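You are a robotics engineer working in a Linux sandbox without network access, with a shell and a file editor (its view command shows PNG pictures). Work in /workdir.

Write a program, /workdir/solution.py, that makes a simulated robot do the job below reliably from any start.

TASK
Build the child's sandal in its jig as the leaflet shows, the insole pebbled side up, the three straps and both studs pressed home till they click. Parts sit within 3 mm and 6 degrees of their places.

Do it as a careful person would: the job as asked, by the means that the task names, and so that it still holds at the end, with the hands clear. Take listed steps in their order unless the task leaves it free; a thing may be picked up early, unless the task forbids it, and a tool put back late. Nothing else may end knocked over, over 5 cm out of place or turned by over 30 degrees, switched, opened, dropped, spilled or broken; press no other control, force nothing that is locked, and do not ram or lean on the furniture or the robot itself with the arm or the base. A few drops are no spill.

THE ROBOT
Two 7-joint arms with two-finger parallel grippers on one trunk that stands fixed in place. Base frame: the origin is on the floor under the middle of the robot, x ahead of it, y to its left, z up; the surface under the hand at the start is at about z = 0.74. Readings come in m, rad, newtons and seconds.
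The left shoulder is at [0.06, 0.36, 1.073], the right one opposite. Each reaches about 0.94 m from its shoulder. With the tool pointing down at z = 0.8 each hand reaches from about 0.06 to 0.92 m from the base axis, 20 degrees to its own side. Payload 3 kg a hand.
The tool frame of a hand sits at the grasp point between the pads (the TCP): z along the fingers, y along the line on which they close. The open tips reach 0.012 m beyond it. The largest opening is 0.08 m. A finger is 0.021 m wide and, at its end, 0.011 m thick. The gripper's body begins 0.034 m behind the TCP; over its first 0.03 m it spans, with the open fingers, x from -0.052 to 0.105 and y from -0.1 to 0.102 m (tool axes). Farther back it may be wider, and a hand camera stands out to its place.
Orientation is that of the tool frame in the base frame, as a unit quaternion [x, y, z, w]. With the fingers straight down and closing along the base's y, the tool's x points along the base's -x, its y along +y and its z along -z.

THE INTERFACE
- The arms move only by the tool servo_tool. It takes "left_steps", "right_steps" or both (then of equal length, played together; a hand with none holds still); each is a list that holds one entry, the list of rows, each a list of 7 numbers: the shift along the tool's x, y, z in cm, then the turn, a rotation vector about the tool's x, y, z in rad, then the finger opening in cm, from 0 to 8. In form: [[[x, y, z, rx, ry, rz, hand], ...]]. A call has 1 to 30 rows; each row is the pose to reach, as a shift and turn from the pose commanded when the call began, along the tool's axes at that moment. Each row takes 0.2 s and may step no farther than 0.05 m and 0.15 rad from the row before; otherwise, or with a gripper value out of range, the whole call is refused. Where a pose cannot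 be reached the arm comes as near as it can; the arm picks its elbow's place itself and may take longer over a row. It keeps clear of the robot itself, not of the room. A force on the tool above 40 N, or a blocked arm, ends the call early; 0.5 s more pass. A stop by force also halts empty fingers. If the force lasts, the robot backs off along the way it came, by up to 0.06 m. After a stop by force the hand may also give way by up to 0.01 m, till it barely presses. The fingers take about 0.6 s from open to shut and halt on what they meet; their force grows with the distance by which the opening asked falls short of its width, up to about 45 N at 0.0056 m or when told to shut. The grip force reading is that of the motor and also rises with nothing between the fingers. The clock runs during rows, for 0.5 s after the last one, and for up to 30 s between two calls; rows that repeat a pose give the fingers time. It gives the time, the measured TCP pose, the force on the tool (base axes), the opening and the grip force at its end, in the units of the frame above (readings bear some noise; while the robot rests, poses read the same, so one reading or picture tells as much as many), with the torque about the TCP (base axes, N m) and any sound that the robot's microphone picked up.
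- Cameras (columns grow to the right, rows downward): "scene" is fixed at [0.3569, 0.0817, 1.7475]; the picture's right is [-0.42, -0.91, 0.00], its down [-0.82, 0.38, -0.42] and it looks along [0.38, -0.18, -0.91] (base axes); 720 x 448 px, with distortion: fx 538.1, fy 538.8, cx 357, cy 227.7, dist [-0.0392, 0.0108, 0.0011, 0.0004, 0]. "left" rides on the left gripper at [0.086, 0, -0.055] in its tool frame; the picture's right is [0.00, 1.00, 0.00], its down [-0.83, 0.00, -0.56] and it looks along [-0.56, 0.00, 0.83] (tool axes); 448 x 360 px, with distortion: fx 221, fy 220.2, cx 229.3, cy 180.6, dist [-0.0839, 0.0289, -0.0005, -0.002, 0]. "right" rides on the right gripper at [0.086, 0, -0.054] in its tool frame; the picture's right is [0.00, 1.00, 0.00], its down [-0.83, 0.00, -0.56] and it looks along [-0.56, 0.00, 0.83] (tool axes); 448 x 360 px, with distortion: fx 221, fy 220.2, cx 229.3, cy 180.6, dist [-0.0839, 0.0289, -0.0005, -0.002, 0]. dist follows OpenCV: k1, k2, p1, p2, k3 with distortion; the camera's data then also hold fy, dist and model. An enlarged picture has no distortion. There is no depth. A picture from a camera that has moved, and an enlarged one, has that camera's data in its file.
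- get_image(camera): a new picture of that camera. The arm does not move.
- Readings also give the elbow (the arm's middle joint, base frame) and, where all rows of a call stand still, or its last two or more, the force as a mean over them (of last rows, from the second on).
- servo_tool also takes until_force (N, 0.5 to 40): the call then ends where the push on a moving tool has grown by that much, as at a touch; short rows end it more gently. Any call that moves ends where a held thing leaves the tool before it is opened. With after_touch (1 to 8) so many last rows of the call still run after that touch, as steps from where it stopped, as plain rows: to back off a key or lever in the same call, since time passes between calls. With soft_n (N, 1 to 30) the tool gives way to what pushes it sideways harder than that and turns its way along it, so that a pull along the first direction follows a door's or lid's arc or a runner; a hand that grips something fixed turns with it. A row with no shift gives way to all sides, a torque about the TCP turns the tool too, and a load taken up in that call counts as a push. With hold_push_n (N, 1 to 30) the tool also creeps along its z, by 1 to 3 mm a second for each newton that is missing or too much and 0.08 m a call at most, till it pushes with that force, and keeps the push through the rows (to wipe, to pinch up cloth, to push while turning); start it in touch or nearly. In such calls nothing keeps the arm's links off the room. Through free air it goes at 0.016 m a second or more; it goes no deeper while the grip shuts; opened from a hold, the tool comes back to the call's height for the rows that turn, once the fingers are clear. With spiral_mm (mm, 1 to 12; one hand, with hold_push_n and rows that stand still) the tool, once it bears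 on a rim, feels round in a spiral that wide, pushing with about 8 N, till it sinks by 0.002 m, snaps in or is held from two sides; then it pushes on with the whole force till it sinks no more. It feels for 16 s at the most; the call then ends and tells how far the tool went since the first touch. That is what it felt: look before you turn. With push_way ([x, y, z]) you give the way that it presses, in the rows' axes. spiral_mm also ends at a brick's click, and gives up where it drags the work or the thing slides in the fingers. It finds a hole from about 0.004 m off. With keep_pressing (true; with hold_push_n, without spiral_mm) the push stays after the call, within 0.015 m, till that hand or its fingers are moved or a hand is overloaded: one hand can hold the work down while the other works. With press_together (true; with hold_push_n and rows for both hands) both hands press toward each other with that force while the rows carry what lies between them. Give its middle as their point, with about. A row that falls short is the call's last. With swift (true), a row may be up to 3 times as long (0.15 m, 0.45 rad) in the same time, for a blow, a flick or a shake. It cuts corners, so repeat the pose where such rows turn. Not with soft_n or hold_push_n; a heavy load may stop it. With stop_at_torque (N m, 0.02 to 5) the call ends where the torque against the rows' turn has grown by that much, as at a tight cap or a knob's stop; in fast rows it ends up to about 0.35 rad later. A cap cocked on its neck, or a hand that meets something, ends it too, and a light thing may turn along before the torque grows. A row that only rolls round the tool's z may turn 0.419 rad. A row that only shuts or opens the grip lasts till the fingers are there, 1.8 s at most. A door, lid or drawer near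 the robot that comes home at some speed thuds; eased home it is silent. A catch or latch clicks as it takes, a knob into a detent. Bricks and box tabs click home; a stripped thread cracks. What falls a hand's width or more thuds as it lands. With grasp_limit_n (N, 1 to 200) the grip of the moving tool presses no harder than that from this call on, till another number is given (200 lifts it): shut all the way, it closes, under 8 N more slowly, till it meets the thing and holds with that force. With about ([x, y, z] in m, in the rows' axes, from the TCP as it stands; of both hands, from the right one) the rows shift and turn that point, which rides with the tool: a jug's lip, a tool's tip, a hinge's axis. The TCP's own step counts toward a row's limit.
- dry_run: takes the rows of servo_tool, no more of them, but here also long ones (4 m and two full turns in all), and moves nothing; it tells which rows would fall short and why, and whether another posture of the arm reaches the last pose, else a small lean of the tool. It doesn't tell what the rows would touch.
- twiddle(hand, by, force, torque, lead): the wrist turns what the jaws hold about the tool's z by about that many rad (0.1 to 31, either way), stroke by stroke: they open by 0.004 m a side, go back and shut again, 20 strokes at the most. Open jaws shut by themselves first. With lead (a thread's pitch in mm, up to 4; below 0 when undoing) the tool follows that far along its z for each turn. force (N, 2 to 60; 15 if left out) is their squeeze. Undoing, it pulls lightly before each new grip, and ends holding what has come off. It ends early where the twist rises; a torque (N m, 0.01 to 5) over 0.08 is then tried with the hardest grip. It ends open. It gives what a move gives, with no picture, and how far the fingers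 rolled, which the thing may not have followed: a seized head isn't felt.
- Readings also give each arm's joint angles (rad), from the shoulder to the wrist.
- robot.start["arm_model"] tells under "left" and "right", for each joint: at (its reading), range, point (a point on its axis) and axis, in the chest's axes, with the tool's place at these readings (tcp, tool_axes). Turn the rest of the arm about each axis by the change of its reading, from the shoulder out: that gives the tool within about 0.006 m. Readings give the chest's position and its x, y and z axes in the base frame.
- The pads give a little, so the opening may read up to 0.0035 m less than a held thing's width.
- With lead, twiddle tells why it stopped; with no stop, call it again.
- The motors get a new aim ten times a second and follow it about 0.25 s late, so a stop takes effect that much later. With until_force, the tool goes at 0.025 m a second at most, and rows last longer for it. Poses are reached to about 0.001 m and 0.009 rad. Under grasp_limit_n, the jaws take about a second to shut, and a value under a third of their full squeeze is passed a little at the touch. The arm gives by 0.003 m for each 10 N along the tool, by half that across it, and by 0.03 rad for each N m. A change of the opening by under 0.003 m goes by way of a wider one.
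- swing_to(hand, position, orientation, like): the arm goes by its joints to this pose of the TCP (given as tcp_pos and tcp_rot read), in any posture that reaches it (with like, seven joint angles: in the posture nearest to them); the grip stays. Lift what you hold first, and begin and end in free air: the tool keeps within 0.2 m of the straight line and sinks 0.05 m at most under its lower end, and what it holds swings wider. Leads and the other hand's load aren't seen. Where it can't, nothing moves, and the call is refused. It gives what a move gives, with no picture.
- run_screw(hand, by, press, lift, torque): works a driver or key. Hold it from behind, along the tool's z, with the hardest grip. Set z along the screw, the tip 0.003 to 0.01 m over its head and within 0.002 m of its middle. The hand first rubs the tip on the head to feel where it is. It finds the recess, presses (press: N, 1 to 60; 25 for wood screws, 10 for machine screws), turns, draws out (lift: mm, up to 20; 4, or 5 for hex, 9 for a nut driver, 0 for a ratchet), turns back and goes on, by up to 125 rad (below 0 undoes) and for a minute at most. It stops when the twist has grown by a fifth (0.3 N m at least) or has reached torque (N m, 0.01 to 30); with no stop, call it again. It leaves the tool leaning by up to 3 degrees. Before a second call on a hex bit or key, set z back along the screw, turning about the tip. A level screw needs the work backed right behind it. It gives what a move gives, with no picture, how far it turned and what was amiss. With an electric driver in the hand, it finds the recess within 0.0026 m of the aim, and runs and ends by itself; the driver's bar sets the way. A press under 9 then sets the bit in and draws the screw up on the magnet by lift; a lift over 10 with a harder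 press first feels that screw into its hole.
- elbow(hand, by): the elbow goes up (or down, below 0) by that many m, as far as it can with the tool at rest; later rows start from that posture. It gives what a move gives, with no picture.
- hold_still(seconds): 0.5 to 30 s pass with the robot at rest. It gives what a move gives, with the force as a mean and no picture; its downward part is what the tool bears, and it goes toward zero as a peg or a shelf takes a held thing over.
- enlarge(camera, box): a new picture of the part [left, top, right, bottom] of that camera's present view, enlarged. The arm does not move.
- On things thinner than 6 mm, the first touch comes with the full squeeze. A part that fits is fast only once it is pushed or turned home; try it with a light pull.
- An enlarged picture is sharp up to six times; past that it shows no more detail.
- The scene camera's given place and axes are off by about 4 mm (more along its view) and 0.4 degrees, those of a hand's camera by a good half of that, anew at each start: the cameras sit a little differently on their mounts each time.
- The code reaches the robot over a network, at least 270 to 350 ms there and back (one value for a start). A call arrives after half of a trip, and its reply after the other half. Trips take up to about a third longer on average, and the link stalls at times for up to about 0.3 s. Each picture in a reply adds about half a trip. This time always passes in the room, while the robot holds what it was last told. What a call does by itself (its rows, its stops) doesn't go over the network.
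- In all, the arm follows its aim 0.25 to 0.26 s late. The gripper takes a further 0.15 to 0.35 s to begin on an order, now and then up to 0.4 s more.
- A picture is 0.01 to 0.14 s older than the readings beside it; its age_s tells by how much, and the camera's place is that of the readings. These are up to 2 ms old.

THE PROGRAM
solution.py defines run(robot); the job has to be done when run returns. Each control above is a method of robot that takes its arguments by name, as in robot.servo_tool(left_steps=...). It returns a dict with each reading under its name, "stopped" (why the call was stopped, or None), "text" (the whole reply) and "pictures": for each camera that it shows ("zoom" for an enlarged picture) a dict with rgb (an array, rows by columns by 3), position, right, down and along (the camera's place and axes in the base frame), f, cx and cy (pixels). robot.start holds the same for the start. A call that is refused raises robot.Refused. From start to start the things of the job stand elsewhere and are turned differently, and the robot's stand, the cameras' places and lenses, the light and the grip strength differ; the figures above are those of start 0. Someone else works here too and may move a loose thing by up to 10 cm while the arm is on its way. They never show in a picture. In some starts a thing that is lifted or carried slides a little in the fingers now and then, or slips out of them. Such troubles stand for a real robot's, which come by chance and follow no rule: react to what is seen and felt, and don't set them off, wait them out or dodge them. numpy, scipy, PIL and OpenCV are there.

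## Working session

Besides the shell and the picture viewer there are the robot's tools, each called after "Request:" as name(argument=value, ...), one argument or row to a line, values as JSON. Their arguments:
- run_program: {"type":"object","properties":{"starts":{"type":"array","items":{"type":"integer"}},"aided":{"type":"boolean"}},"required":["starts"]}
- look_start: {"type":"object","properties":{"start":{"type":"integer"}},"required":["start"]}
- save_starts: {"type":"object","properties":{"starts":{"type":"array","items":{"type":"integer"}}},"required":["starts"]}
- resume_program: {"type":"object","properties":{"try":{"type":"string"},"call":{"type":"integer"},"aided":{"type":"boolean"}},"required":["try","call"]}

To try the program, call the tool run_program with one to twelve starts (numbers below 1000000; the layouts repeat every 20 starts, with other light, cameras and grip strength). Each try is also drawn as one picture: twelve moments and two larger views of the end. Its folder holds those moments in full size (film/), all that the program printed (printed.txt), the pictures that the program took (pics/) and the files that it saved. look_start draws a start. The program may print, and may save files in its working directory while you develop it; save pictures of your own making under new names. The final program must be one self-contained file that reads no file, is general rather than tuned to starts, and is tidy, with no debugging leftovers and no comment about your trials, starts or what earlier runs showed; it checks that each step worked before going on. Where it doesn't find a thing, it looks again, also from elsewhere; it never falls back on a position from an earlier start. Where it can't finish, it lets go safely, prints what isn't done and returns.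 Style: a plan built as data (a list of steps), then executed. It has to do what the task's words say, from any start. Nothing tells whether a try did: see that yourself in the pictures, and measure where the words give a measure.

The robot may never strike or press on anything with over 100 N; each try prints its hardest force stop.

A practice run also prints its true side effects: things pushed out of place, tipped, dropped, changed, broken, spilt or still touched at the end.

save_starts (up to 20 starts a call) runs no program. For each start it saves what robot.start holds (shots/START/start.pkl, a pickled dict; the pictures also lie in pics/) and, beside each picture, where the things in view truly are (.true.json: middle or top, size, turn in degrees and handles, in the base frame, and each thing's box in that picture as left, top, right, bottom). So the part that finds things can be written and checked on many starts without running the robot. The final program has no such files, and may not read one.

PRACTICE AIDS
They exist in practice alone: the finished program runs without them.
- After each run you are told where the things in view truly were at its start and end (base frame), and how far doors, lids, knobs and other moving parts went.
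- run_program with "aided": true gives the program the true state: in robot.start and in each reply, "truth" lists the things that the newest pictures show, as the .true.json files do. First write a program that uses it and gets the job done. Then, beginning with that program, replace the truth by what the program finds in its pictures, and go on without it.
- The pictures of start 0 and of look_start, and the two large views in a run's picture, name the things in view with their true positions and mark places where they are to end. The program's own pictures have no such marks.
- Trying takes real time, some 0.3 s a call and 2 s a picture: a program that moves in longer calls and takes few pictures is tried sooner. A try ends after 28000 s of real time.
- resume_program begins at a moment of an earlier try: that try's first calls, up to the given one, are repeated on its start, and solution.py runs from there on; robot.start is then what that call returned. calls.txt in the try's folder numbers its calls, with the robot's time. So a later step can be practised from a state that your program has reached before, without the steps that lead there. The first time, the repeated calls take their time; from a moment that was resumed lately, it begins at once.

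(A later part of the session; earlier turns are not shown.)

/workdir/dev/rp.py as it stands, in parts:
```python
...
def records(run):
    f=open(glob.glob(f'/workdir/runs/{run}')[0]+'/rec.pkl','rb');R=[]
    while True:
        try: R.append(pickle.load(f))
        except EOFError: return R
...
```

```bash
cd /workdir; cat src/50_planning.py
```

```text
# ---------------------------------------------------------------- room for the hand

# Boxes (low corner, high corner, spacing of test points) in the tool frame. For a finger, y
# counts outward from the face of its pad.
TIP = 12.0
FINGER = (((-9, 0, -6), (9, 13, TIP), 3.5), ((-11, 7, -15), (11, 20, -6), 5),
          ((-11, 11, -34), (11, 25.5, -15), 6))
BODY = (((-22, -102, -60), (22, 102, -34), 9), ((-32, -102, -145), (32, 102, -60), 13),
        ((-52, -17, -82), (-29, 17, -45), 9), ((60, -15, -90), (109, 15, -50), 9),
        ((-18, 44, -34), (18, 80, -25), 9), ((-18, -80, -34), (18, -44, -25), 9),
        ((-55, -55, -260), (55, 55, -100), 30))


def skin(boxes):
    """Points on the faces of boxes, but for those that face the wrist."""
    points = []
    for low, high, spacing in boxes:
        ticks = [np.linspace(a, b, int((b - a) / spacing) + 2) for a, b in zip(low, high)]
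        grid = np.stack(np.meshgrid(*ticks), -1).reshape(-1, 3)
        points.append(grid[(grid[:, :2] == low[:2]).any(1) | (grid == high).any(1)])
    return np.vstack(points)


FINGER_SKIN, BODY_SKIN = skin(FINGER), skin(BODY)


def finger_points(width, gap):
    """Points of the room that the fingers sweep as they close by gap each on that width."""
    one = FINGER_SKIN + np.outer(width / 2 + gap * (FINGER_SKIN[:, 1] > 5), Y)
    return np.vstack([one, one * (1, -1, 1)])


def fits_in_hand(points, width, spare=0):
    """Whether points in the tool frame stay out of the hand when the pads are that far apart."""
    folded = np.c_[points[:, 0], np.abs(points[:, 1]) - width / 2 - 2, points[:, 2]]
    return not any(((p > np.subtract(low, room)) & (p < np.add(high, room))).all(1).any()
                   for p, boxes, room in ((folded, FINGER, spare), (points, BODY, 3 + 3 * spare))
                   for low, high, _ in boxes)


def way_out(kind, at, tool, width, upward=Z):
    """The move that takes open fingers clear of a part: upward, or backward if they would catch."""
    cloud = apply(inv(tool) @ at, kind.mesh.cloud)
    if all(fits_in_hand(cloud - rise * upward @ tool[:3, :3], width) for rise in range(3, 40, 3)):
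        return pose(12 * upward)
    return pose(-25 * tool[:3, 2])


class Relief:
    """A height map of the bench with some (mesh, pose) things on it, in 1 mm cells. `snags` are
    tool poses at which a grasp failed although the map showed room for it."""
    CORNER, SIZE = np.array([150, -750]), np.array([1100, 1500])

    def __init__(self, things, snags):
        heights = np.full(self.SIZE, TABLE, np.float32)
        tris = np.vstack([np.zeros((0, 3, 3))] + [apply(at, m.points)[m.faces] for m, at in things])
        tris = tris[np.argsort(tris[..., 2].max(1))]
        cells = np.rint(tris[..., :2] - self.CORNER).astype(np.int32)[..., ::-1].copy()
        for corners, top in zip(cells, tris[..., 2].max(1).tolist()):
            cv2.fillConvexPoly(heights, corners, top)
        self.maps, self.snags = {0: heights}, snags

    def grown(self, margin):
        if margin not in self.maps:
            disc = cv2.getStructuringElement(cv2.MORPH_ELLIPSE if margin < 8 else cv2.MORPH_RECT,
                                             (2 * margin + 1,) * 2)
            self.maps[margin] = cv2.dilate(self.maps[0], disc)
        return self.maps[margin]

    def headroom(self, poses, points, margin):
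        """For each pose, how far the points stay above all that lies within margin of them."""
        room = [np.zeros(0)]
        for first in range(0, len(poses), 500):
            world = apply(poses[first:first + 500], points)
            cells = np.clip(world[..., :2] - self.CORNER + 0.5, 0, self.SIZE - 1).astype(int)
            room.append((world[..., 2] - self.grown(margin)[cells[..., 0], cells[..., 1]]).min(1))
        return np.concatenate(room)


# ---------------------------------------------------------------- grasps

@dataclass
class Grasp:
    """A tool pose in a thing's own frame, the width between the pads, their skew against the
    thing's faces, how poor a hold it is, how awkward it is for setting the thing in, and how
    much the width may change as the thing turns between the pads."""
    tool: np.ndarray
    width: float
    skew: float = 0.0
    cost: float = 0.0
    awkward: float = 0.0
    slack: float = 0.0

    def holds(self, opening):
        return max(self.width - 4.5 - self.slack, 0.8) < opening < self.width + 2.5 + self.slack


LEANS, HALF_ROUND = range(-50, 51, 10), range(-90, 91, 10)
ALL_ROUND, FINELY_ROUND = range(-180, 180, 10), range(-180, 180, 5)
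ACROSS_X, ACROSS_Y, ACROSS_Z = [turn(Z, 90)], [np.eye(4)], [turn(X, 90)]
EITHER_WAY = [np.eye(4), turn(Z, 180)]


def pinches(point, frames, width, bites, leans=LEANS, skews=(0,), cost=0.0, awkward=0.0):
    """Grasps round a point. The pads close along the y of a frame, and the hand leans about that
    line or is skewed out of square. `bites` maps how far the tips go past the point to a cost."""
    grasps = []
    for frame, bite, lean, skew in itertools.product(frames, bites, leans, skews):
        anchor = (-4.5 * np.clip(np.sin(np.radians(2 * lean)) * 1.5, -1, 1), 0,
                  TIP - bite - width / 2 * abs(np.sin(np.radians(skew))))
        tool = pose(point) @ frame @ DOWN @ turn(Y, lean) @ turn(X, skew) @ inv(pose(anchor))
        grasps.append(Grasp(tool, width, skew, cost + bites[bite] + abs(skew) / 2.5, awkward))
    return grasps


def insert_grasps(frames, width, **options):
    bites = {5.5: 0, 3.3: 1, 0.6: 3}
    return pinches((0, 0, INSERT / 2), frames, width, bites, HALF_ROUND, **options)


def face_grasps(rim, leans=(0,)):
    """For an insert that stands on its edge: by its two faces, near the top."""
    return pinches((0, rim - 4, INSERT / 2), [turn(X, -90)], INSERT, {4: 0, 1: 2}, leans,
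                   cost=2, awkward=30)


def arch_grasps(name):
    """By the edges of the band at or beside its crown, or by one leg."""
    height, width = POST_FOOT[name] - 4.5, BAND_WIDTH[name]
    crown = pinches((0, 0, height), ACROSS_X, width, {11: 0, 7: 2}, skews=(0, 6, -6, 12, -12))
    beside = [pinches((0, y, height - y * y / 110), ACROSS_X, width, {10: 0, 6: 2}, cost=abs(y) / 4,
                      awkward=10 * (abs(y) > 10)) for y in (-18, -8, 8, 18)]
    legs = [pinches((0, HALF_SPAN[name], z), EITHER_WAY, 3.6, {5: 0, 0: 1}, range(70, 300, 10),
                    cost=3) for z in (0, -5)]
    return sum(beside + legs, crown)


def stud_grasps(width):
    return [*pinches((0, 0, 4.5), ACROSS_Y, width, {6: 0, 3.7: 0.3, 2: 1.3, 1: 2}, FINELY_ROUND),
            *pinches((0, 0, 6), ACROSS_Z, 13, {4: 0}, (0,), cost=4, awkward=30)]


GRASPS = {
    "sole": pinches((-18, 3.95, 9), EITHER_WAY, 58.3, {6: 0, 1: 2}),
    "insole": [*pinches((-18, 3.95, 3.6), EITHER_WAY, 50.3, {5.2: 0, 2.9: 1, 0.3: 3}),
               *pinches((-52, 1, 3.6), EITHER_WAY, 48.7, {2.9: 1, 0.3: 3}, range(140, 221, 20))],
    "cushion": [*insert_grasps(ACROSS_X, 30, skews=(0, 5, -5, 8, -8)),
                *insert_grasps(ACROSS_Y, 46, cost=0.5)],
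    "shank": [*insert_grasps(ACROSS_Y, 16), *insert_grasps(ACROSS_X, 56, cost=1.5),
              *face_grasps(8, LEANS)],
    "ring": [*insert_grasps(ACROSS_Y, 31.1), *face_grasps(15.5)],
    "core": [*insert_grasps(ACROSS_Y, 17), *face_grasps(8.5)],
    "toe strap": arch_grasps("toe strap"),
    "instep strap": arch_grasps("instep strap"),
    "heel strap": [*pinches((0, 0, 24), EITHER_WAY, 65.8, {9: 0}, ALL_ROUND),
                   *pinches((3, 0, 30), EITHER_WAY, 65.8, {4: 1.5}, ALL_ROUND),
                   *pinches((0, 0, 0), EITHER_WAY, 65.8, {6: 2}, ALL_ROUND, awkward=30),
                   *pinches((-46.7, 0, 38.6), ACROSS_X, 3.8, {5: 2}, ALL_ROUND, awkward=30),
                   *pinches((-46.7, 0, 38.6), [turn(X, 90)], 16.1, {5: 2}, ALL_ROUND, awkward=30),
                   *(grasp for y in (31, -31) for z, awkward in ((24, 3), (0, 30)) for grasp in
                     pinches((0, y, z), EITHER_WAY, 3.8, {9: 2}, ALL_ROUND, awkward=awkward))],
    "pink stud": stud_grasps(19),
    "yellow stud": stud_grasps(22),
}
GRASPS = {name: [g for g in grasps
                 if fits_in_hand(apply(inv(g.tool), KINDS[name].mesh.cloud), g.width)]
          for name, grasps in GRASPS.items()}
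PICK_GAP, TIGHT_GAPS = 4.0, (4.0, 2.0, 1.2)
LONG_PARTS = ("sole", "insole")


def rough_grasps(name, at):
    """Grasps good enough to lift a thing out of a tight spot: wherever pads that come from above
    would meet it on two opposite sides."""
    mesh, grasps = KINDS[name].mesh, []
    for yaw, lean, skew in itertools.product(range(0, 180, 10), range(-45, 46, 15), (0, 15, -15)):
        frame = pose(apply(at, mesh.centre)) @ turn(Z, yaw) @ DOWN @ turn(Y, lean) @ turn(X, skew)
        frame = inv(at) @ frame
        cloud = apply(inv(frame), mesh.cloud)
        for x in np.linspace(-1, 1, 9) * min(0.45 * np.ptp(cloud[:, 0]), 50):
            strip = cloud[np.abs(cloud[:, 0] - x) < 9]
            low, high = strip[:, 1].min(initial=99), strip[:, 1].max(initial=-99)
            inner = strip[np.abs(strip[:, 0] - x) < 7]
            sides = [inner[np.abs(inner[:, 1] - y) < 0.6] for y in (low, high)]
            if high - low > 76 or not all(map(len, sides)):
                continue
            first, second = (np.array([side[:, 0].mean(), side[:, 2].min()]) for side in sides)
            askew = np.linalg.norm(first - second) / (high - low)
            for bite, cost in ((6.5, 0), (4, 1), (2, 3)) if askew < 0.6 else ():
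                tool = shift(x, (low + high) / 2, max(first[1], second[1]) + bite - TIP)
                if fits_in_hand(cloud[:600] - tool[:3, 3], high - low):
                    cost += 6 * askew + (abs(first[0] - x) + abs(second[0] - x)) / 5 + abs(x) / 12
                    grasps += [Grasp(frame @ tool @ spin, np.ceil(high - low), cost=cost, slack=5)
                               for spin in EITHER_WAY]
    return grasps


class Access:
    """How well each hand can hold a thing at one pose: `cost` by hand, twin and grasp, and `lift`,
    how far above that pose the fingers must let go. More lift than `proud` rules a grasp out.
    `best` is the cost with the best twin; `flush` is the same with no lift at all."""

    def __init__(self, hands, relief, grasps, poses, gap, proud=0.0):
        self.poses = poses
        self.tools = poses[:, None] @ np.array([g.tool for g in grasps])
        tilt = angle(self.tools[..., :3, 2], -Z)
        cost = (tilt / 25) ** 2 + [g.cost / 2 for g in grasps]
        cost[tilt >= (62 if gap >= 0 else 72)] = np.inf
        for snag in relief.snags:
            turned = np.linalg.norm(rotvec((inv(snag) @ self.tools).reshape(-1, 4, 4)), axis=1)
            near = np.linalg.norm((self.tools - snag)[..., :3, 3], axis=-1) < 25
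            cost += 6 * near * np.exp(-(turned.reshape(cost.shape) / 0.45) ** 2)
        self.lift = np.zeros(cost.shape)
        widths = np.array([g.width for g in grasps])
        margin = max(0, int(gap / 2))
        for width in np.unique(widths):
            live, fingers = np.isfinite(cost) & (widths == width), finger_points(width, gap)
            room = relief.headroom(self.tools[live], fingers, margin)
            self.lift[live] = np.maximum(0.4 - room, 0)
            live &= self.lift <= proud + 0.01
            tight = -relief.headroom(self.tools[live], fingers, 5) - self.lift[live]
            cost[live] += np.clip(tight, 0, 3) / 3
        live = np.isfinite(cost) & (self.lift <= proud + 0.01)
        body = relief.headroom(self.tools[live], BODY_SKIN, 3 if 0 < gap < PICK_GAP else 7)
        self.lift[live] = np.maximum(self.lift[live], (1.5 if 0 < gap < PICK_GAP else 3) - body)
        cost += self.lift / 8 + np.maximum(self.lift - 11, 0)
        cost[self.lift > proud + 0.01] = np.inf
        live = self.clear = np.isfinite(cost)
        self.cost = np.array([cost] * len(hands))
        for number, hand in enumerate(hands):
            if live.any():
                self.cost[number][live] += hand.arm.solve(self.tools[live])[1]

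    @property
    def best(self):
        return self.cost.min(1)

    @property
    def flush(self):
        return np.where(self.lift > 0.01, np.inf, self.cost).min(1)


@dataclass
class Carry:
    """One pick and one put. The grasp is in the frame of the thing as it was found, and `goal` is
    the look-alike of the asked pose that suits the arm. The fingers open by `gap` on each side.
    With an `onward` carry, the goal is in the air and the other hand takes the thing from there."""
    hand: Hand
    grasp: Grasp
    goal: np.ndarray
    final: bool
    gap: float = PICK_GAP
    onward: "Carry" = None


def join(hands, grasps, at, pick, put, final):
    """The best carry from one Access to another."""
    hand, grasp = np.unravel_index(np.argmin(pick.best + put.best), pick.best.shape)
    first, second = pick.cost[hand, :, grasp].argmin(), put.cost[hand, :, grasp].argmin()
    twin = inv(at) @ pick.poses[first]
    return Carry(hands[hand], replace(grasps[grasp], tool=twin @ grasps[grasp].tool),
                 put.poses[second] @ inv(twin), final)


def shortlist(costs, cheapest, others):
    """Flat indices of the cheapest few of the finite costs, and of a spread of the others."""
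    order = np.argsort(costs, axis=None)[:np.isfinite(costs).sum()]
    return sorted({*order[:cheapest], *order[::len(order) // others + 1]})


REGRASP_COST, HANDOVER_COST, DROP = 5.0, 6.0, 9.0
STANDOFF = shift(z=-100)


def hands_apart(first, second):
    """Whether two hands can come up to these grasps of one thing, and back off, and not touch."""
    for one, other in ((first, second), (second, first)):
        points = np.vstack([BODY_SKIN, finger_points(one.width, PICK_GAP)])
        for own, theirs in ((0, 0), (20, 0), (0, 20), (50, 0), (0, 50)):
            relative = shift(z=theirs) @ inv(other.tool) @ one.tool @ shift(z=-own)
            if not fits_in_hand(apply(relative, points), other.width + 4, 4):
                return False
    return True


def meeting(relief, kind, holders, spot):
    """The cost and pose of the best way for two (hand, grasp) to hold a thing above a spot."""
    left, right = (grasp.tool[:3, 2] for _, grasp in sorted(holders, key=lambda h: h[0].side))
    across = aligned(right - left, Y) @ pose(-kind.mesh.centre)
    poses = np.array([pose(spot + height * Z) @ turn(Z, yaw) @ turn(Y, roll) @ across
                      for height in (110, 170) for yaw in (-25, 0, 25)
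                      for roll in range(0, 360, 20)])
    cost = (poses[:, 2, 3] - spot[2]) / 100
    for hand, grasp in holders:
        tools = poses @ grasp.tool
        tilt = angle(tools[:, :3, 2], -Z)
        live = np.isfinite(cost) & (tilt < 105) & (relief.headroom(tools, BODY_SKIN[::3], 18) > 25)
        cost[~live] = np.inf
        if live.any():
            near, strain = hand.arm.solve(tools[live])
            back, more = hand.arm.solve(tools[live] @ STANDOFF)
            smooth = np.abs(near - back).max(1) < 0.7
            cost[live] += np.where(smooth, (strain + more + tilt[live] / 45) / 2, np.inf)
    return cost.min(), poses[cost.argmin()]


def plan_handover(hands, relief, name, at, pick, put, spot):
    """The cost and first carry of the best way to the goal by way of both hands."""
    kind, grasps, pairs = KINDS[name], GRASPS[name], []
    for giver, taker in ((0, 1), (1, 0)):
        for a, b, twin in itertools.product(shortlist(pick.cost[giver], 10, 24),
                                            shortlist(put.cost[taker], 10, 14), kind.twins()):
            (_, first), (facing, second) = divmod(a, len(grasps)), divmod(b, len(grasps))
            onward = Carry(hands[taker], replace(grasps[second], tool=twin @ grasps[second].tool),
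                           put.poses[facing] @ inv(twin), True)
            grasp = replace(grasps[first], tool=inv(at) @ pick.tools.reshape(-1, 4, 4)[a])
            cost = pick.cost[giver].flat[a] + put.cost[taker].flat[b]
            pairs.append((cost, hands[giver], grasp, onward))
    pairs.sort(key=lambda pair: pair[0])
    clear = (pair for pair in pairs if hands_apart(pair[2], pair[3].grasp))
    best = np.inf, None
    for tried, (cost, hand, grasp, onward) in enumerate(itertools.islice(clear, 60)):
        if cost > best[0] or best[1] and tried > 20:
            break
        more, goal = meeting(relief, kind, [(hand, grasp), (onward.hand, onward.grasp)], spot)
        if cost + more < best[0]:
            best = cost + more, Carry(hand, grasp, goal, False, onward=onward)
    return best


def plan_carry(hands, relief, name, at, goal, proud, resting_poses, middle):
    """The first carry on the best way to the goal: straight there, by way of resting poses, or
    from hand to hand above the middle of the bench."""
    kind, grasps, twins = KINDS[name], GRASPS[name], KINDS[name].twins()
    rolled = turn(Z, 0 if kind.turns else np.degrees(np.arctan2(at[2, 1], at[2, 0])))
    pick = Access(hands, relief, grasps, at @ rolled @ twins, PICK_GAP)
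    put = Access(hands, relief, grasps, goal @ twins, 0, proud)
    put.cost += [grasp.awkward for grasp in grasps]
    ways = [((pick.best + put.best).min(), join(hands, grasps, at, pick, put, True))]
    if ways[0][0] > REGRASP_COST + 2 and np.isfinite(pick.best.min() + put.best.min()):
        stops = [Access(hands, relief, grasps, rest @ twins, PICK_GAP, DROP)
                 for rest in resting_poses()]
        for stop in stops:
            stop.cost += stop.lift / 2
        arrive = np.reshape([stop.best for stop in stops], (-1, put.best.size))
        leave = np.reshape([stop.flush for stop in stops], (-1, put.best.size))
        onward = (leave + put.best.ravel()).min(1)
        for _ in range(2):
            onward = np.minimum(onward, [((arrive + row).min(1) + onward).min() + REGRASP_COST
                                         for row in leave])
        total = (arrive + pick.best.ravel()).min(1) + REGRASP_COST + onward
        if stops:
            ways.append((total.min(), join(hands, grasps, at, pick, stops[total.argmin()], False)))
        if kind.mesh.radius > 35:
            cost, carry = plan_handover(hands, relief, name, at, pick, put, middle)
            ways.append((cost + HANDOVER_COST, carry))
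    cost, carry = min(ways, key=lambda way: way[0])
    return carry if np.isfinite(cost) else None


def plan_removal(hands, relief, name, at, spots):
    """The best carry that takes a thing to one of the spots, and levels it on the way if it can."""
    kind = KINDS[name]
    grasps = [replace(grasp, tool=twin @ grasp.tool, cost=grasp.cost - 2)
              for twin in kind.twins(step=30) for grasp in GRASPS[name]] + rough_grasps(name, at)
    righting = rotvec(aligned(at[:3, 2] * (np.sign(at[2, 2]) if kind.flips else 1), Z))
    tilt, rests, slants = np.degrees(np.linalg.norm(righting)), [], []
    corrections = (0, 35, 55, 70) if kind.mesh.radius < 35 else (0, 45 * (tilt < 55))
    for by in np.unique(np.minimum(corrections, tilt)):
        attitude = turn(unit(righting), by) @ pose(rotation=at[:3, :3])
        rests += rest_at(kind, relief, spots, attitude, 45 if name in LONG_PARTS else 360)
        slants += [tilt - by] * (len(rests) - len(slants))
    for gap in TIGHT_GAPS if rests else ():
        costs = Access(hands, relief, grasps, at[None], gap).best.min(0)
        some = [grasps[k] for k in shortlist(costs, 30, 120)]
        if some:
            pick = Access(hands, relief, some, at[None], gap)
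            put = Access(hands, relief, some, np.array(rests), PICK_GAP, DROP)
            put.cost += put.lift / 2 + np.clip(np.array(slants)[:, None] - 20, 0, 90) / 4
            if np.isfinite((pick.best + put.best).min()):
                return replace(join(hands, some, at, pick, put, False), gap=gap)
    return None


def rest_at(kind, relief, spots, attitude, swing=360):
    """Poses in which a thing stands on one of the spots in that attitude, facing various ways."""
    poses = np.array([pose(spot) @ turn(Z, yaw) @ attitude @ pose(-kind.mesh.centre)
                      for spot in spots for yaw in range(0, swing, 45)]).reshape(-1, 4, 4)
    poses[:, 2, 3] -= relief.headroom(poses, np.vstack([kind.mesh.points, kind.mesh.cloud]), 0)
    return list(poses)
```

```bash
cd /workdir; cat src/60_bench.py src/80_plan.py src/10_geometry.py; cat dev/sum.sh dev/chk.py dev/calls.py
```

```text
# ---------------------------------------------------------------- keeping track of the bench

SURE, LIKELY, FAINT = 0.5, 0.25, 0.18
TRAVEL_HEIGHT, CARRY_HEIGHT, CLEARANCE = 85.0, 45.0, 15.0
BENCH_FRONT, BENCH_SIDE = 190.0, 447.0
BOARDS = {"strap board": (0, -220, 0), "sole board": (0, 225, 0)}
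CALIBRATION = ((-90, 0, 220, 0), (0, 90, 370, 0), (90, 0, 220, 38), (0, -70, 190, -8),
               (-120, 0, 330, 38))
SURVEY_AREAS = ((-80, -260, 0), (130, -260, 0), (20, 0, 0), (0, 225, 0))
SEARCH_AREAS = ((0, 0, 0), (-80, -260, 0), (130, -260, 0), (0, 225, 0), (0, -450, 0), (-130, 0, 0),
                (200, -380, 0), (150, 330, 0), (-100, 380, 0))
SEARCH_SHIFTS = ((0, 0, 0), (50, 50, 0), (-50, -50, 0))
JIG_ENDS = ((-88, 0, 0), (88, 0, 0))
BARE_PLATE = [(x, y, 0) for x in (-100, -80, -60, 60, 80, 100) for y in (-56, 56)]
PARTS, CLUTTER = tuple(GRASPS), clutter_mesh()


class Bench:
    """Where things are, and the moves and pictures that keep that up to date."""

    def __init__(self, robot):
        readings = dict(robot.start)
        self.hands = [Hand(robot, readings, side) for side in HANDS]
        self.active = list(self.hands)
        self.places, self.first_seen, self.latest_views, self.snags = {}, {}, [], []
        self.search_shifts = {name: itertools.cycle(SEARCH_SHIFTS) for name in PARTS}

    def shapes(self, *left_out):
        return [(KINDS[name].mesh, at) for name, at in self.places.items() if name not in left_out]

    def relief(self, *left_out):
        clutter = [(CLUTTER, self.places["jig"])] if "jig" in self.places else []
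        return Relief(self.shapes(*left_out) + clutter, self.snags)

    def centre(self, name):
        return apply(self.places[name], KINDS[name].mesh.centre)

    # ------------------------------------------------------------ getting about

    def raised(self, hand, tools, relief):
        """The poses, lifted so far that the hand and its load pass over everything."""
        points = np.vstack([BODY_SKIN[::3], finger_points(min(hand.opening, hand.asked), 8)[::5]])
        if hand.load:
            points = np.vstack([points, apply(hand.load.held, hand.load.kind.mesh.cloud[:300])])
        floor = TABLE + (CARRY_HEIGHT if hand.load else TRAVEL_HEIGHT)
        lift = np.maximum(CLEARANCE - relief.headroom(tools, points, 18),
                          floor - apply(tools, points)[..., 2].min(1))
        tools = tools.copy()
        tools[:, 2, 3] += np.maximum(lift, 0)
        return tools

    def glide(self, hand, target, detour=True):
        """Goes up, and over to the lowest safe point above the target."""
        relief = self.relief()
        start, end = self.raised(hand, np.array([hand.aim, target]), relief)
        postures = hand.arm.solve(np.array([start, end]))[0]
        if np.abs(postures[0] - hand.posture).max() > 0.6:
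            postures[0] = hand.posture
        path = hand.arm.forward(np.linspace(*postures, 40))[0]
        extra = max(0, (self.raised(hand, path, relief) - path)[:, 2, 3].max() - 4)
        if extra > 70 and detour:
            self.glide(hand, hand.halfway, False)
            return self.glide(hand, target, False)
        start, high = shift(z=extra) @ start, shift(z=extra) @ end
        if start[2, 3] > hand.aim[2, 3] + 3:
            hand.move(start, step=25)
        if not hand.swing(high, postures[1]):
            if detour:
                self.glide(hand, hand.halfway, False)
                return self.glide(hand, target, False)
            hand.move(*(shift(z=extra + 10) @ path[::3]), high, step=30)
        if extra > 3 and hand.feel(end, 10, 5):
            raise Trouble(f"the {hand.side} hand met something")

    def travel(self, hand, target):
        """Like glide, once the other hand is out of the way."""
        for other in self.active:
            if other is not hand:
                self.glide(other, other.park)
        self.active = [hand]
        return self.glide(hand, target)

    # ------------------------------------------------------------ looking

    def vantage(self, point, distance, earlier=(), hands=None, name=None, pitches=(0, -20, 35)):
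        """Brings a camera to a free, easy place to see a point from, unlike those of the earlier
        views and with the named thing in plain sight. Gives the hand, if one can."""
        relief, choices = self.relief(), []
        marks = apply(self.places[name], KINDS[name].mesh.cloud[:25]) if name else point[None]
        slants = np.array([33, 22, 44, 54])
        for pitch, hand in itertools.product(pitches, hands or self.hands):
            if pitch != pitches[0] and min(choice[0] for choice in choices) < 7:
                break
            mount = hand.camera.stated_mount[:3, 3]
            tools = np.array([pose(point) @ turn(Z, azimuth) @ DOWN @ turn(Y, pitch)
                              @ pose(apply(turn(Y, -slant), -distance * Z) - mount)
                              for azimuth in range(0, 360, 30) for slant in slants])
            tools = self.raised(hand, tools, relief)
            postures, strain = hand.arm.solve(tools)
            eyes = apply(tools, mount[None])[:, 0]
            cost = strain + 3 * np.linalg.norm(eyes - point, axis=1) / distance
            cost += np.tile(np.abs(slants - pitch - 33) / 12, 12) + 1.5 * (hand not in self.active)
            cost += 0.25 * np.abs(postures - hand.posture).max(1)
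            for view in earlier:
                cost += np.clip(90 - angle(tools[:, :3, 1], view.tool[:3, 1]), 0, 90) / 22
            for k in np.argsort(cost)[:12]:
                hidden = np.zeros(len(marks), bool)
                for mesh, at in self.shapes(name) if name else ():
                    hidden |= mesh.hides(apply(inv(at), eyes[k]), apply(inv(at), marks), 1.5)
                choices.append((cost[k] + 5 * hidden.mean(), hand, tools[k]))
        cost, hand, tool = min(choices, key=lambda choice: choice[0])
        if not np.isfinite(cost):
            return None
        self.travel(hand, tool)
        if hand.asked < 70:
            hand.set_fingers(80)
        return hand

    def look_twice(self, point, radius, earlier=(), name=None, distance=None):
        views = list(earlier)
        for _ in range(2):
            hand = self.vantage(point, distance or 160 + radius, views, name=name)
            views += [hand.look(point, radius)] if hand else []
        return views[len(earlier):]

    def supported(self, name, at, relief):
        """Whether a thing at this pose rests on something, and not inside the table."""
        mesh = KINDS[name].mesh
        return (apply(at, mesh.points)[:, 2].min() > TABLE - 3
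                and relief.headroom(at[None], np.vstack([mesh.points, mesh.cloud]), 3)[0] < 4)

    def inset(self, points):
        """How far points lie within the front and side edges of the bench."""
        if "jig" not in self.places:
            return np.full(points.shape[:-1], np.inf)
        local = apply(inv(self.places["jig"]), points)
        return np.minimum(local[..., 0] + BENCH_FRONT, BENCH_SIDE - np.abs(local[..., 1]))

    def guesses(self, kind, views, covered, tumbled, rejected):
        """Places where a thing may lie, each with the views that show it, the most likely first."""
        scored = []
        for spot in likely_spots(kind, views, covered, self.inset):
            showing = [view for view in views
                       if view.inside(view.project(spot), 10) and view.unhidden(spot[None], ())[0]]
            showing = sorted(showing, key=lambda view: pixel_size(view, spot))[:3]
            if showing and all(np.linalg.norm((spot - place)[:2]) > 20 for place in rejected):
                score = silhouette_search(kind, showing, spot, tumbled, 1)[0][0]
                score *= min(1, 0.7 * len(showing)) * (1 if self.inset(spot) > -30 else 0.5)
                scored.append((score, spot, showing))
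        return [guess[1:] for guess in sorted(scored, key=lambda guess: -guess[0])]

    def sightings(self, name, views, rejected=()):
        """Fits of a thing at the likely places in the views, the best first."""
        kind, others, relief, fits = KINDS[name], self.shapes(name), self.relief(name), []
        covered = self.shapes(name, *BOARDS) if kind.colour in ("grey", "steel", "black") else []
        searches = [(kind, covered, False), (kind, covered, True)]
        if kind.rim:
            searches.append((kind.rim, self.shapes(name, "jig", "sole", *BOARDS), True))
        for look, hidden, tumbled in searches:
            for spot, showing in self.guesses(look, views, hidden, tumbled, rejected)[:3]:
                fit = recognise(kind, showing, spot, others, tumbled)
                if self.supported(name, fit.pose, relief):
                    if fit.grade >= SURE and len(showing) > 1:
                        return [fit]
                    fits.append(fit)
        return sorted(fits, key=lambda fit: -fit.grade)

    def find_jig(self):
        """Finds the jig and the leaflet behind it, and measures both cameras' mounts on the jig."""
        jig, views, fits = KINDS["jig"], [], []
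        for x, y in ((480, 170), (580, 230), (400, 300)):
            for hand, side in zip(self.hands, (1, -1)):
                self.glide(hand, shift(x, side * y, 1040) @ turn(Z, -15 * side) @ DOWN)
                views.append(hand.look())
            fits = [fit for fit in self.sightings("jig", views) if fit.grade > LIKELY]
            if fits:
                break
        if not fits:
            raise Trouble("the jig is not in sight")
        self.places["jig"] = fits[0].pose
        starts = [shift(*self.centre("jig")[:2] + (x, y), TABLE) @ turn(Z, yaw)
                  for x in (170, 205, 240) for y in (-54, -18, 18, 54) for yaw in (-11, 0, 11)]
        fits = [fit_at_rest(KINDS["leaflet"], at, views) for at in starts]
        self.places["leaflet"] = best_of(*fits).pose
        for hand in self.hands:
            views = []
            for x, y, distance, pitch in CALIBRATION:
                point = self.centre("jig") + (x, y, 0)
                if self.vantage(point, distance, views[-4:], [hand], pitches=[pitch]):
                    views += [hand.look(end, 50) for end in apply(self.places["jig"], JIG_ENDS)]
            starts = [self.places["jig"] @ turn(Z, a) for a in (0, 180)]
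            start = max((fit_at_rest(jig, at, views[2::3]) for at in starts), key=lambda f: f.grade)
            fit = refine(jig, start.pose, views, (), SLIDING, COARSE + FINE[2:], hand.camera)
            if np.median([grade or 0 for grade in fit.grades]) < SURE:
                raise Trouble(f"the {hand.side} camera shows no clear jig")
            self.places["jig"] = fit.pose
            hand.camera.balance(views, apply(fit.pose, BARE_PLATE))

    def survey(self):
        """Measures the leaflet's stand again, and finds the boards and, roughly, every part."""
        jig, views, doubtful = self.places["jig"], [], {}
        for area in apply(jig, SURVEY_AREAS)[::-1 if self.active[0].side == "left" else 1]:
            views += self.look_twice(area, 230, distance=320)
        starts = [shift(y=y) @ self.places["leaflet"] for y in (0, -25, 25)]
        fits = [fit_at_rest(KINDS["leaflet"], at, views) for at in starts]
        self.places["leaflet"] = best_of(*fits).pose
        for name, place in BOARDS.items():
            spot = apply(jig, place)
            near = sorted(views, key=lambda v: np.linalg.norm(v.project(spot) - v.size / 2))
            self.places[name] = recognise(KINDS[name], near[:4], spot).pose
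        for name in sorted(PARTS, key=lambda name: KINDS[name].colour == "grey"):
            fits = self.sightings(name, views)
            if fits and fits[0].grade > LIKELY:
                self.places[name] = fits[0].pose
            if not fits or fits[0].grade < SURE:
                doubtful[name] = fits[:4]
        self.look_for([name for name, fits in doubtful.items() if not self.confirm(name, fits, [])])

    def look_for(self, names):
        """Examines things that are not needed yet, so that the hands can keep clear of them."""
        for name in names:
            try:
                self.examine(name)
            except Trouble as trouble:
                print(f"For now, {trouble}.")

    def measure(self, name, earlier=()):
        """Fits a thing to two close pictures of its last known place. Tells whether it is there."""
        kind, others = KINDS[name], self.shapes(name)
        views = self.look_twice(self.centre(name), kind.mesh.radius + 14, earlier, name=name)
        self.latest_views = views
        if not views:
            return False
        fit = fit_at_rest(kind, self.places[name], views, others)
        for tumbled in (False, True):
            if fit.grade < SURE + 0.15 or not (fit.level or tumbled):
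                fit = best_of(fit, recognise(kind, views, self.centre(name), others, tumbled))
        there = fit.grade >= SURE and self.supported(name, fit.pose, self.relief(name))
        if there:
            self.places[name] = fit.pose
            self.first_seen.setdefault(name, self.centre(name))
        return there

    def confirm(self, name, fits, rejected):
        """Measures a thing at each of the fits in turn, till it is found at one. Adds the places
        where it is not to the rejected ones."""
        for fit in fits:
            centre = apply(fit.pose, KINDS[name].mesh.centre)
            if fit.grade > FAINT and all(np.linalg.norm(centre - place) > 10 for place in rejected):
                self.places[name] = fit.pose
                if self.measure(name):
                    return True
                rejected.append(centre)
        self.places.pop(name, None)
        return False

    def examine(self, name):
        """Measures a thing; if it isn't where it was, searches ever more of the bench for it. A
        repeated search looks from other places."""
        if name in self.places and (self.measure(name) or self.measure(name, self.latest_views)):
            return
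        areas = [self.centre(name)] if name in self.places else []
        areas += list(apply(self.places["jig"], SEARCH_AREAS) + next(self.search_shifts[name]))
        rejected = []
        self.places.pop(name, None)
        for area in areas:
            views = self.look_twice(area, 220, distance=300)
            if self.confirm(name, self.sightings(name, views, rejected)[:2], rejected):
                return
        raise Trouble(f"the {name} is nowhere in sight")


# ---------------------------------------------------------------- the job

POCKET = Seat(entry=BED - POCKET_FLOOR, proud=15)
SOCKET = Seat(entry=TAB, lead_in=3.5, clicks=True)
POST = Seat(entry=7, lead_in=2, clicks=True)

PLAN = [
    Looking(Bench.find_jig),
    Looking(Bench.survey),
    Fitting("sole", "jig", shift(), Seat(entry=10, lead_in=4)),
    Fitting("cushion", "sole", shift(*POCKETS["cushion"], POCKET_FLOOR), POCKET),
    Fitting("shank", "sole", shift(*POCKETS["shank"], POCKET_FLOOR), POCKET),
    Fitting("ring", "sole", shift(*POCKETS["ring"], POCKET_FLOOR), POCKET),
    Fitting("core", "ring", shift(), POCKET),
    Check(("cushion", "shank", "ring", "core")),
    Fitting("insole", "sole", shift(z=BED), Seat(entry=RIM - BED, proud=3)),
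    Fitting("toe strap", "sole", shift(*SOCKETS["toe strap"], RIM), SOCKET),
    Fitting("instep strap", "sole", shift(*SOCKETS["instep strap"], RIM), SOCKET),
    Fitting("heel strap", "sole", shift(*SOCKETS["heel strap"], RIM), SOCKET),
    Fitting("pink stud", "toe strap", shift(z=POST_FOOT["toe strap"]), POST),
    Fitting("yellow stud", "instep strap", shift(z=POST_FOOT["instep strap"]), POST),
    Check(("sole", "insole", "toe strap", "instep strap", "heel strap",
           "pink stud", "yellow stud")),
]


def run(robot):
    builder = Builder(robot)
    try:
        for step in PLAN:
            builder.carry_out(step)
        print("The sandal is built.")
    except Trouble as trouble:
        missing = [step.part for step in PLAN
                   if isinstance(step, Fitting) and step.part not in builder.done]
        print(f"Stopped, because {trouble}. Not done: {', '.join(missing) or 'the last check'}.")
    builder.withdraw()
"""Builds the child's sandal in its jig, following the leaflet.

The job is the list PLAN at the end of this file. Every part is found by fitting its shape to
pictures from the hand cameras, gripped in a way that suits both where it lies and where it goes,
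measured again in the fingers, set in under a force guard and checked before the next step.

Lengths are millimetres, angles degrees unless marked, poses 4 x 4 matrices in the base frame.
"""
import copy
import itertools
import re
from dataclasses import dataclass, replace
from typing import Callable

import cv2
import numpy as np
from scipy import fft, ndimage
from scipy.spatial.transform import Rotation

X, Y, Z = np.eye(3)
TABLE = 740.0
HANDS = ("left", "right")


class Trouble(Exception):
    """A step did not go as expected."""


# ---------------------------------------------------------------- poses

def unit(v):
    return v / (np.linalg.norm(v, axis=-1, keepdims=True) + 1e-12)


def pose(position=(0, 0, 0), rotation=np.eye(3)):
    out = np.eye(4)
    out[:3, :3], out[:3, 3] = rotation, position
    return out


def shift(x=0.0, y=0.0, z=0.0):
    return pose((x, y, z))


def turn(axis, degrees):
    return pose(rotation=Rotation.from_rotvec(np.multiply(axis, degrees), degrees=True).as_matrix())


def inv(T):
    return np.linalg.inv(T)


def apply(T, points):
    """Moves points by one pose, or by each of a stack of poses."""
    points = np.asarray(points, float)
    if T.ndim == 2:
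        return points @ T[:3, :3].T + T[:3, 3]
    return points @ T[:, :3, :3].transpose(0, 2, 1) + T[:, None, :3, 3]


def rotvec(T):
    return Rotation.from_matrix(T[..., :3, :3]).as_rotvec()


def nudge(T, twist, about):
    """Shifts a pose by twist[:3] and turns it by twist[3:] (rad) about a point."""
    R = Rotation.from_rotvec(twist[3:]).as_matrix()
    return pose(about + twist[:3] - R @ about, R) @ T


def angle(a, b):
    return np.degrees(np.arccos(np.clip(np.sum(unit(a) * unit(b), axis=-1), -1, 1)))


def aligned(a, b):
    """The shortest turn that takes direction a to direction b."""
    axis = np.cross(a, b)
    if np.linalg.norm(axis) < 1e-6:
        axis = np.cross(a, X if abs(a[0]) < 0.9 else Y)
    return turn(unit(axis), angle(a, b))


DOWN = turn(Y, 180)
#!/bin/bash
cd /workdir; for d in runs/$1_start*; do f=$d/dev.txt; echo "== ${d#runs/}: snaps $(grep -c 'SOUND.*snap' $f) press $(grep PRESS $f | awk '{print $4}' | tr '\n' ' ') stage $(grep 'plan.*\(stage\|PASS\)' $f | awk '{print $4}' | tr '\n' ' ') false $(grep -c 'measure.*False' $f) $(grep END $f)"; grep -E "SOUND|REFUSED|Traceback" $f | grep -v "heard: snap$" | cut -c1-150; done
import sys,glob,json,numpy as np,os
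sys.path.insert(0,'/workdir')
from mont import mont
run=sys.argv[1]
sel=[]
for r in sorted(glob.glob(f'/workdir/runs/{run}_start*'),key=lambda s:int(s.split('start')[-1])):
    rows=[]
    for j in sorted(glob.glob(r+'/pics/*zoom.json'),key=lambda s:int(os.path.basename(s).split('_')[0])):
        d=json.load(open(j));p=np.array(d['position']);a=np.array(d['along'])
        ray=a+np.array(d['right'])*(224-d['cx'])/d['f']+np.array(d['down'])*(180-d['cy'])/d['f']
        t=(0.772-p[2])/ray[2];h=p+t*ray
        rows.append((int(os.path.basename(j).split('_')[0]),d['f'],h,np.linalg.norm(h-p),j))
    last=rows[-1]
    # the final check's view gives the sole's centre
    cands=[x for x in rows if abs(x[3]-.23)<.012 and x[0]>100]
    ref=cands[-1][2]
    c=[x for x in cands if np.linalg.norm(x[2]-ref)<.012 and 250<x[1]<420]
    print(os.path.basename(r),[(x[0],round(x[1]),round(x[3],3)) for x in c])
    sel.append((r,c))
import cv2
ims=[];fin=[]
for r,c in sel:
    k=[x for x in c]
    for lst,xs in ((ims,k[-4:-2]),(fin,k[-2:])):
        for x in xs:
            im=cv2.imread(x[4][:-4]+'png');cv2.putText(im,r.split('_')[-1]+' #'+str(x[0]),(3,16),0,.55,(0,255,255),2);lst.append(im)
mont(ims,'/workdir/pics/chk_a.png',4,1.0);mont(fin,'/workdir/pics/chk_b.png',4,1.0)
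from rp import *
from scipy.spatial.transform import Rotation as Ro
R=records(sys.argv[1]);np.set_printoptions(precision=1,suppress=True,linewidth=200)
for k in range(int(sys.argv[2]),min(len(R),int(sys.argv[3])+1)):
    n,a,r=R[k]
    if isinstance(r,str): print(k,n,'REFUSED',r);continue
    if n=='servo_tool':
        h='left' if 'left_steps' in a else 'right';rows=np.array(a[h+'_steps'][0])
        print(k,f"{r['clock']:.0f}",h[0],len(rows),np.r_[rows[-1,:3]*10,np.degrees(rows[-1,3:6]),rows[-1,6]*10],'->',1000*np.array(r[h+'_tcp_pos']),np.array(r[h+'_ft_force']),round(1000*r[h+'_opening'],1),*[f'{x}={v}' for x,v in a.items() if 'steps' not in x],(r['stopped'] or '')[:18])
    else: print(k,n,a if n!='enlarge' else a['box'])
```

```bash
cd /workdir; ls runs | tail -20; cat runs/038*/printed.txt | head -30; cat dev/x_lift.py; cat dev/rp.py; cd dev; python3 - <<'E'
from rp import *
import glob
R=records(glob.glob('/workdir/runs/036_start90')[0].split('/')[-1]) if False else None
E
sed -n 1,400p /workdir/runs/036_start90/dev.txt | grep -n "pink" | tail -20
```

```text
035_start76
035_start77
035_start78
035_start79
035_start80
035_start81
035_start82
036_start102
036_start83
036_start84
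036_start85
036_start86
036_start87
036_start88
036_start89
036_start90
036_start91
037_start90
038_start90
039_start90
start 687.1 0.8231 [0.6, 1.5, -0.2] [] None
385 688.7 0.8217 [-0.2, 0.5, 1.9] [] None
386 690.4 0.8207 [-1.8, -1.2, 4.8] ['heard: snap'] None
387 692.0 0.8207 [-1.9, -3.3, 8.7] [] None
388 693.6 0.8207 [-3.1, -4.7, 12.8] [] None
unloaded 698.5 0.8207 [1.6, -0.1, 1.4] [] None
pull 699.7 0.8226 [-2.1, 1.0, -2.8] [] None
[('sandal sole', 0.765, 1), ('toe strap', 0.79, 1), ('pink stud', 0.816, 0)]
pull 701.5 0.8256 [-1.2, 0.0, -2.3] [] None
[('sandal sole', 0.767, 1), ('toe strap', 0.793, 1), ('pink stud', 0.819, 0)]

_release=Builder.release;_did=set()
def _lrelease(s,hand,at,rise=0.5):
    name=hand.load.name;b=s.bench;sole=b.places.get('sole')
    if name in ('heel strap','toe strap') and name not in _did and s.clicked(name):
        _did.add(name);sg=-1 if name=='heel strap' else 1
        give=hand.force*(GIVE_ACROSS,GIVE_ACROSS,GIVE_ALONG);hand.move(pose(give)@hand.aim,step=2)
        piv=apply(sole,(-sg*100,0,0));T=nudge(np.eye(4),np.r_[0,0,0,sole[:3,1]*-sg*np.radians(3.3)],piv)
        hand.move(T@hand.aim,step=1);hand.move(pose(sole[:3,0]*sg*3.5+sole[:3,1]*1.0)@hand.aim,step=1);_log('LIFTED by',name,hand.force)
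    _release(s,hand,at,rise)
    if name=='ring' and name not in _did:
        _did.add(name)
        gs=pinches((-102.5,0,RIM-2),ACROSS_X+[turn(Z,-90)],3,{2.5:0},(0,))
        tools=np.array([sole@g.tool for g in gs]);k=hand.arm.solve(tools)[1].argmin();tool=tools[k]
        b.travel(hand,tool);hand.set_fingers(9);hand.feel(shift(z=5)@tool,6,step=5);hand.feel(tool,4,step=1);hand.set_fingers(0,grasp_limit_n=20);_log('rim',hand.opening)
        hand.move(shift(z=12)@hand.aim,step=1);hand.move(pose(sole[:3,0]*-3.2+sole[:3,1]*1.2)@hand.aim,step=1);hand.set_fingers(9);hand.move(shift(z=20)@hand.aim);_log('LIFTED rim')
Builder.release=_lrelease
import sys,pickle,cv2,os,glob,numpy as np
sys.path.insert(0,'/workdir');sys.path.insert(0,'/workdir/dev')
def records(run):
    f=open(glob.glob(f'/workdir/runs/{run}')[0]+'/rec.pkl','rb');R=[]
    while True:
        try: R.append(pickle.load(f))
        except EOFError: return R
def unpack(r):
    r=dict(r);r['pictures']={k:{**p,'rgb':cv2.imdecode(p['rgb'],1)} for k,p in r['pictures'].items()};return r
class End(BaseException): pass
class Replay:
    class Refused(Exception): pass
    def __init__(s,run,upto=10**9):
        s.R=records(run);s.start=unpack(s.R[0][2]);s.k=0;s.upto=upto
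    def __getattr__(s,name):
        def call(**kw):
            s.k+=1
            if s.k>=len(s.R) or s.k>s.upto: raise End('end')
            n,a,r=s.R[s.k]
            if n!=name: raise End(f'diverged at {s.k}: {name} vs {n}')
            if isinstance(r,str): raise s.Refused(r)
            return unpack(r)
        return call
def calib_end(run,V):
    n=int([l for l in open(glob.glob(f'/workdir/runs/{run}')[0]+'/dev.txt') if '] sight sole' in l][0][1:].split()[0])
    return [k for k in V if k<=n][-9]
def views(run,errs=None):
    import load as L
    R=records(run);st=unpack(R[0][2]);cams={h:L.Camera(st['pictures'][h],L.toolof(st,h),80) for h in L.HANDS};V={}
    if errs is None:
        import re
        for l in open(glob.glob(f'/workdir/runs/{run}')[0]+'/dev.txt'):
            if '] jig (' in l: errs=[np.array(eval(x)) for x in re.findall(r'\[[-0-9.,]+\]',l)[-2:]]
    sts=glob.glob(glob.glob(f'/workdir/runs/{run}')[0]+'/state*.pkl')
    if sts:
        for h,e in zip(L.HANDS,pickle.load(open(sts[0],'rb'))['errors']): cams[h].error=e
        errs=[]
    for h,e in zip(L.HANDS,errs or []): cams[h].error=L.nudge(np.eye(4),np.r_[e[:3],np.array(e[3:])/1000],np.zeros(3))
    for h in L.HANDS:
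        cams[h].mounts+=[L.inv(L.toolof(r,h))@L.camera_pose(r['pictures'][h]) for n,a,r in R if not isinstance(r,str) and h in r['pictures'] and h+'_tcp_pos' in r]
    for k,(n,a,r) in enumerate(R[1:],1):
        if isinstance(r,str): continue
        st.update(r)
        if n=='enlarge':
            h=a['camera'];V[k]=L.View(cams[h],unpack(r)['pictures']['zoom'],L.toolof(st,h),1000*st[h+'_opening'])
    try:
        n0,_,pl=pickle.load(open(glob.glob(f'/workdir/runs/{run}')[0]+'/meas.pkl','rb'))
        n0=calib_end(run,V)
        for h in L.HANDS: cams[h].balance([v for k,v in V.items() if 6<k<=n0 and v.camera is cams[h]],L.apply(pl['jig'],L.BARE_PLATE))
    except Exception as e: print('no balance',e)
    return V,cams
def measures(run):
    """(call, name, pose, ok, views, others) of each logged measure"""
    import load as L,re
    d=glob.glob(f'/workdir/runs/{run}')[0];V,c=views(run);M=[]
    f=open(d+'/meas.pkl','rb')
    while True:
        try: M.append(pickle.load(f))
        except EOFError: break
    logs=[m for m in (re.match(r'\[(\d+) \d+s\] measure (.*) (True|False) ',l) for l in open(d+'/dev.txt')) if m]
    for i,((n0,name,places),m) in enumerate(zip(M,logs)):
        n=int(m[1]);after=M[i+1][2].get(name) if i+1<len(M) else None
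        yield n,name,places[name],m[3]=='True',[V[j] for j in V if n0<j<=n],[(L.KINDS[k].mesh,a) for k,a in places.items() if k!=name],places
11:[53 92s] sight pink stud [('(636.1,-276.4,747.0) y-1.0 t0.0', 0.78)] 0.30
166:[367 650s] measure pink stud True (636.1,-275.8,747.2) y3.2 t0.4 [0.83, 0.82] 0.54
167:[367 650s] plan pink stud right final w19 tilt 10/10 0.80
168:[374 666s] picked pink stud 18.00
189:[406 723s] measure pink stud True (717.9,113.2,814.6) y-123.3 t0.0 [0.82, 0.85] 0.72
190:[406 723s] offset pink stud [0.6,0.] [0.2,-0.2,0.6] base (717.7,113.4,784.8) y0.3 t0.0
192:[410 732s] PRESS pink stud
202:[429 766s] measure pink stud True (717.8,113.5,814.4) y-108.4 t0.5 [0.89, 0.9] 0.64
203:[429 766s] offset pink stud [0.5,0.5] [0.2,-0.2,0.4] base (717.6,113.7,784.8) y0.4 t0.0
205:[433 773s] PRESS pink stud
215:[452 808s] measure pink stud True (717.9,113.3,814.5) y-107.9 t0.7 [0.92, 0.86] 0.61
216:[452 808s] offset pink stud [0.6,0.7] [0.,-0.3,0.5] base (717.9,113.6,784.7) y0.5 t0.0
217:[452 808s] DONE pink stud
243:[497 884s] check pink stud [0.9240792889802861, 0.8976363550534016] (np.float64(0.24341372919402235), np.float64(0.0018998817597073894))
```

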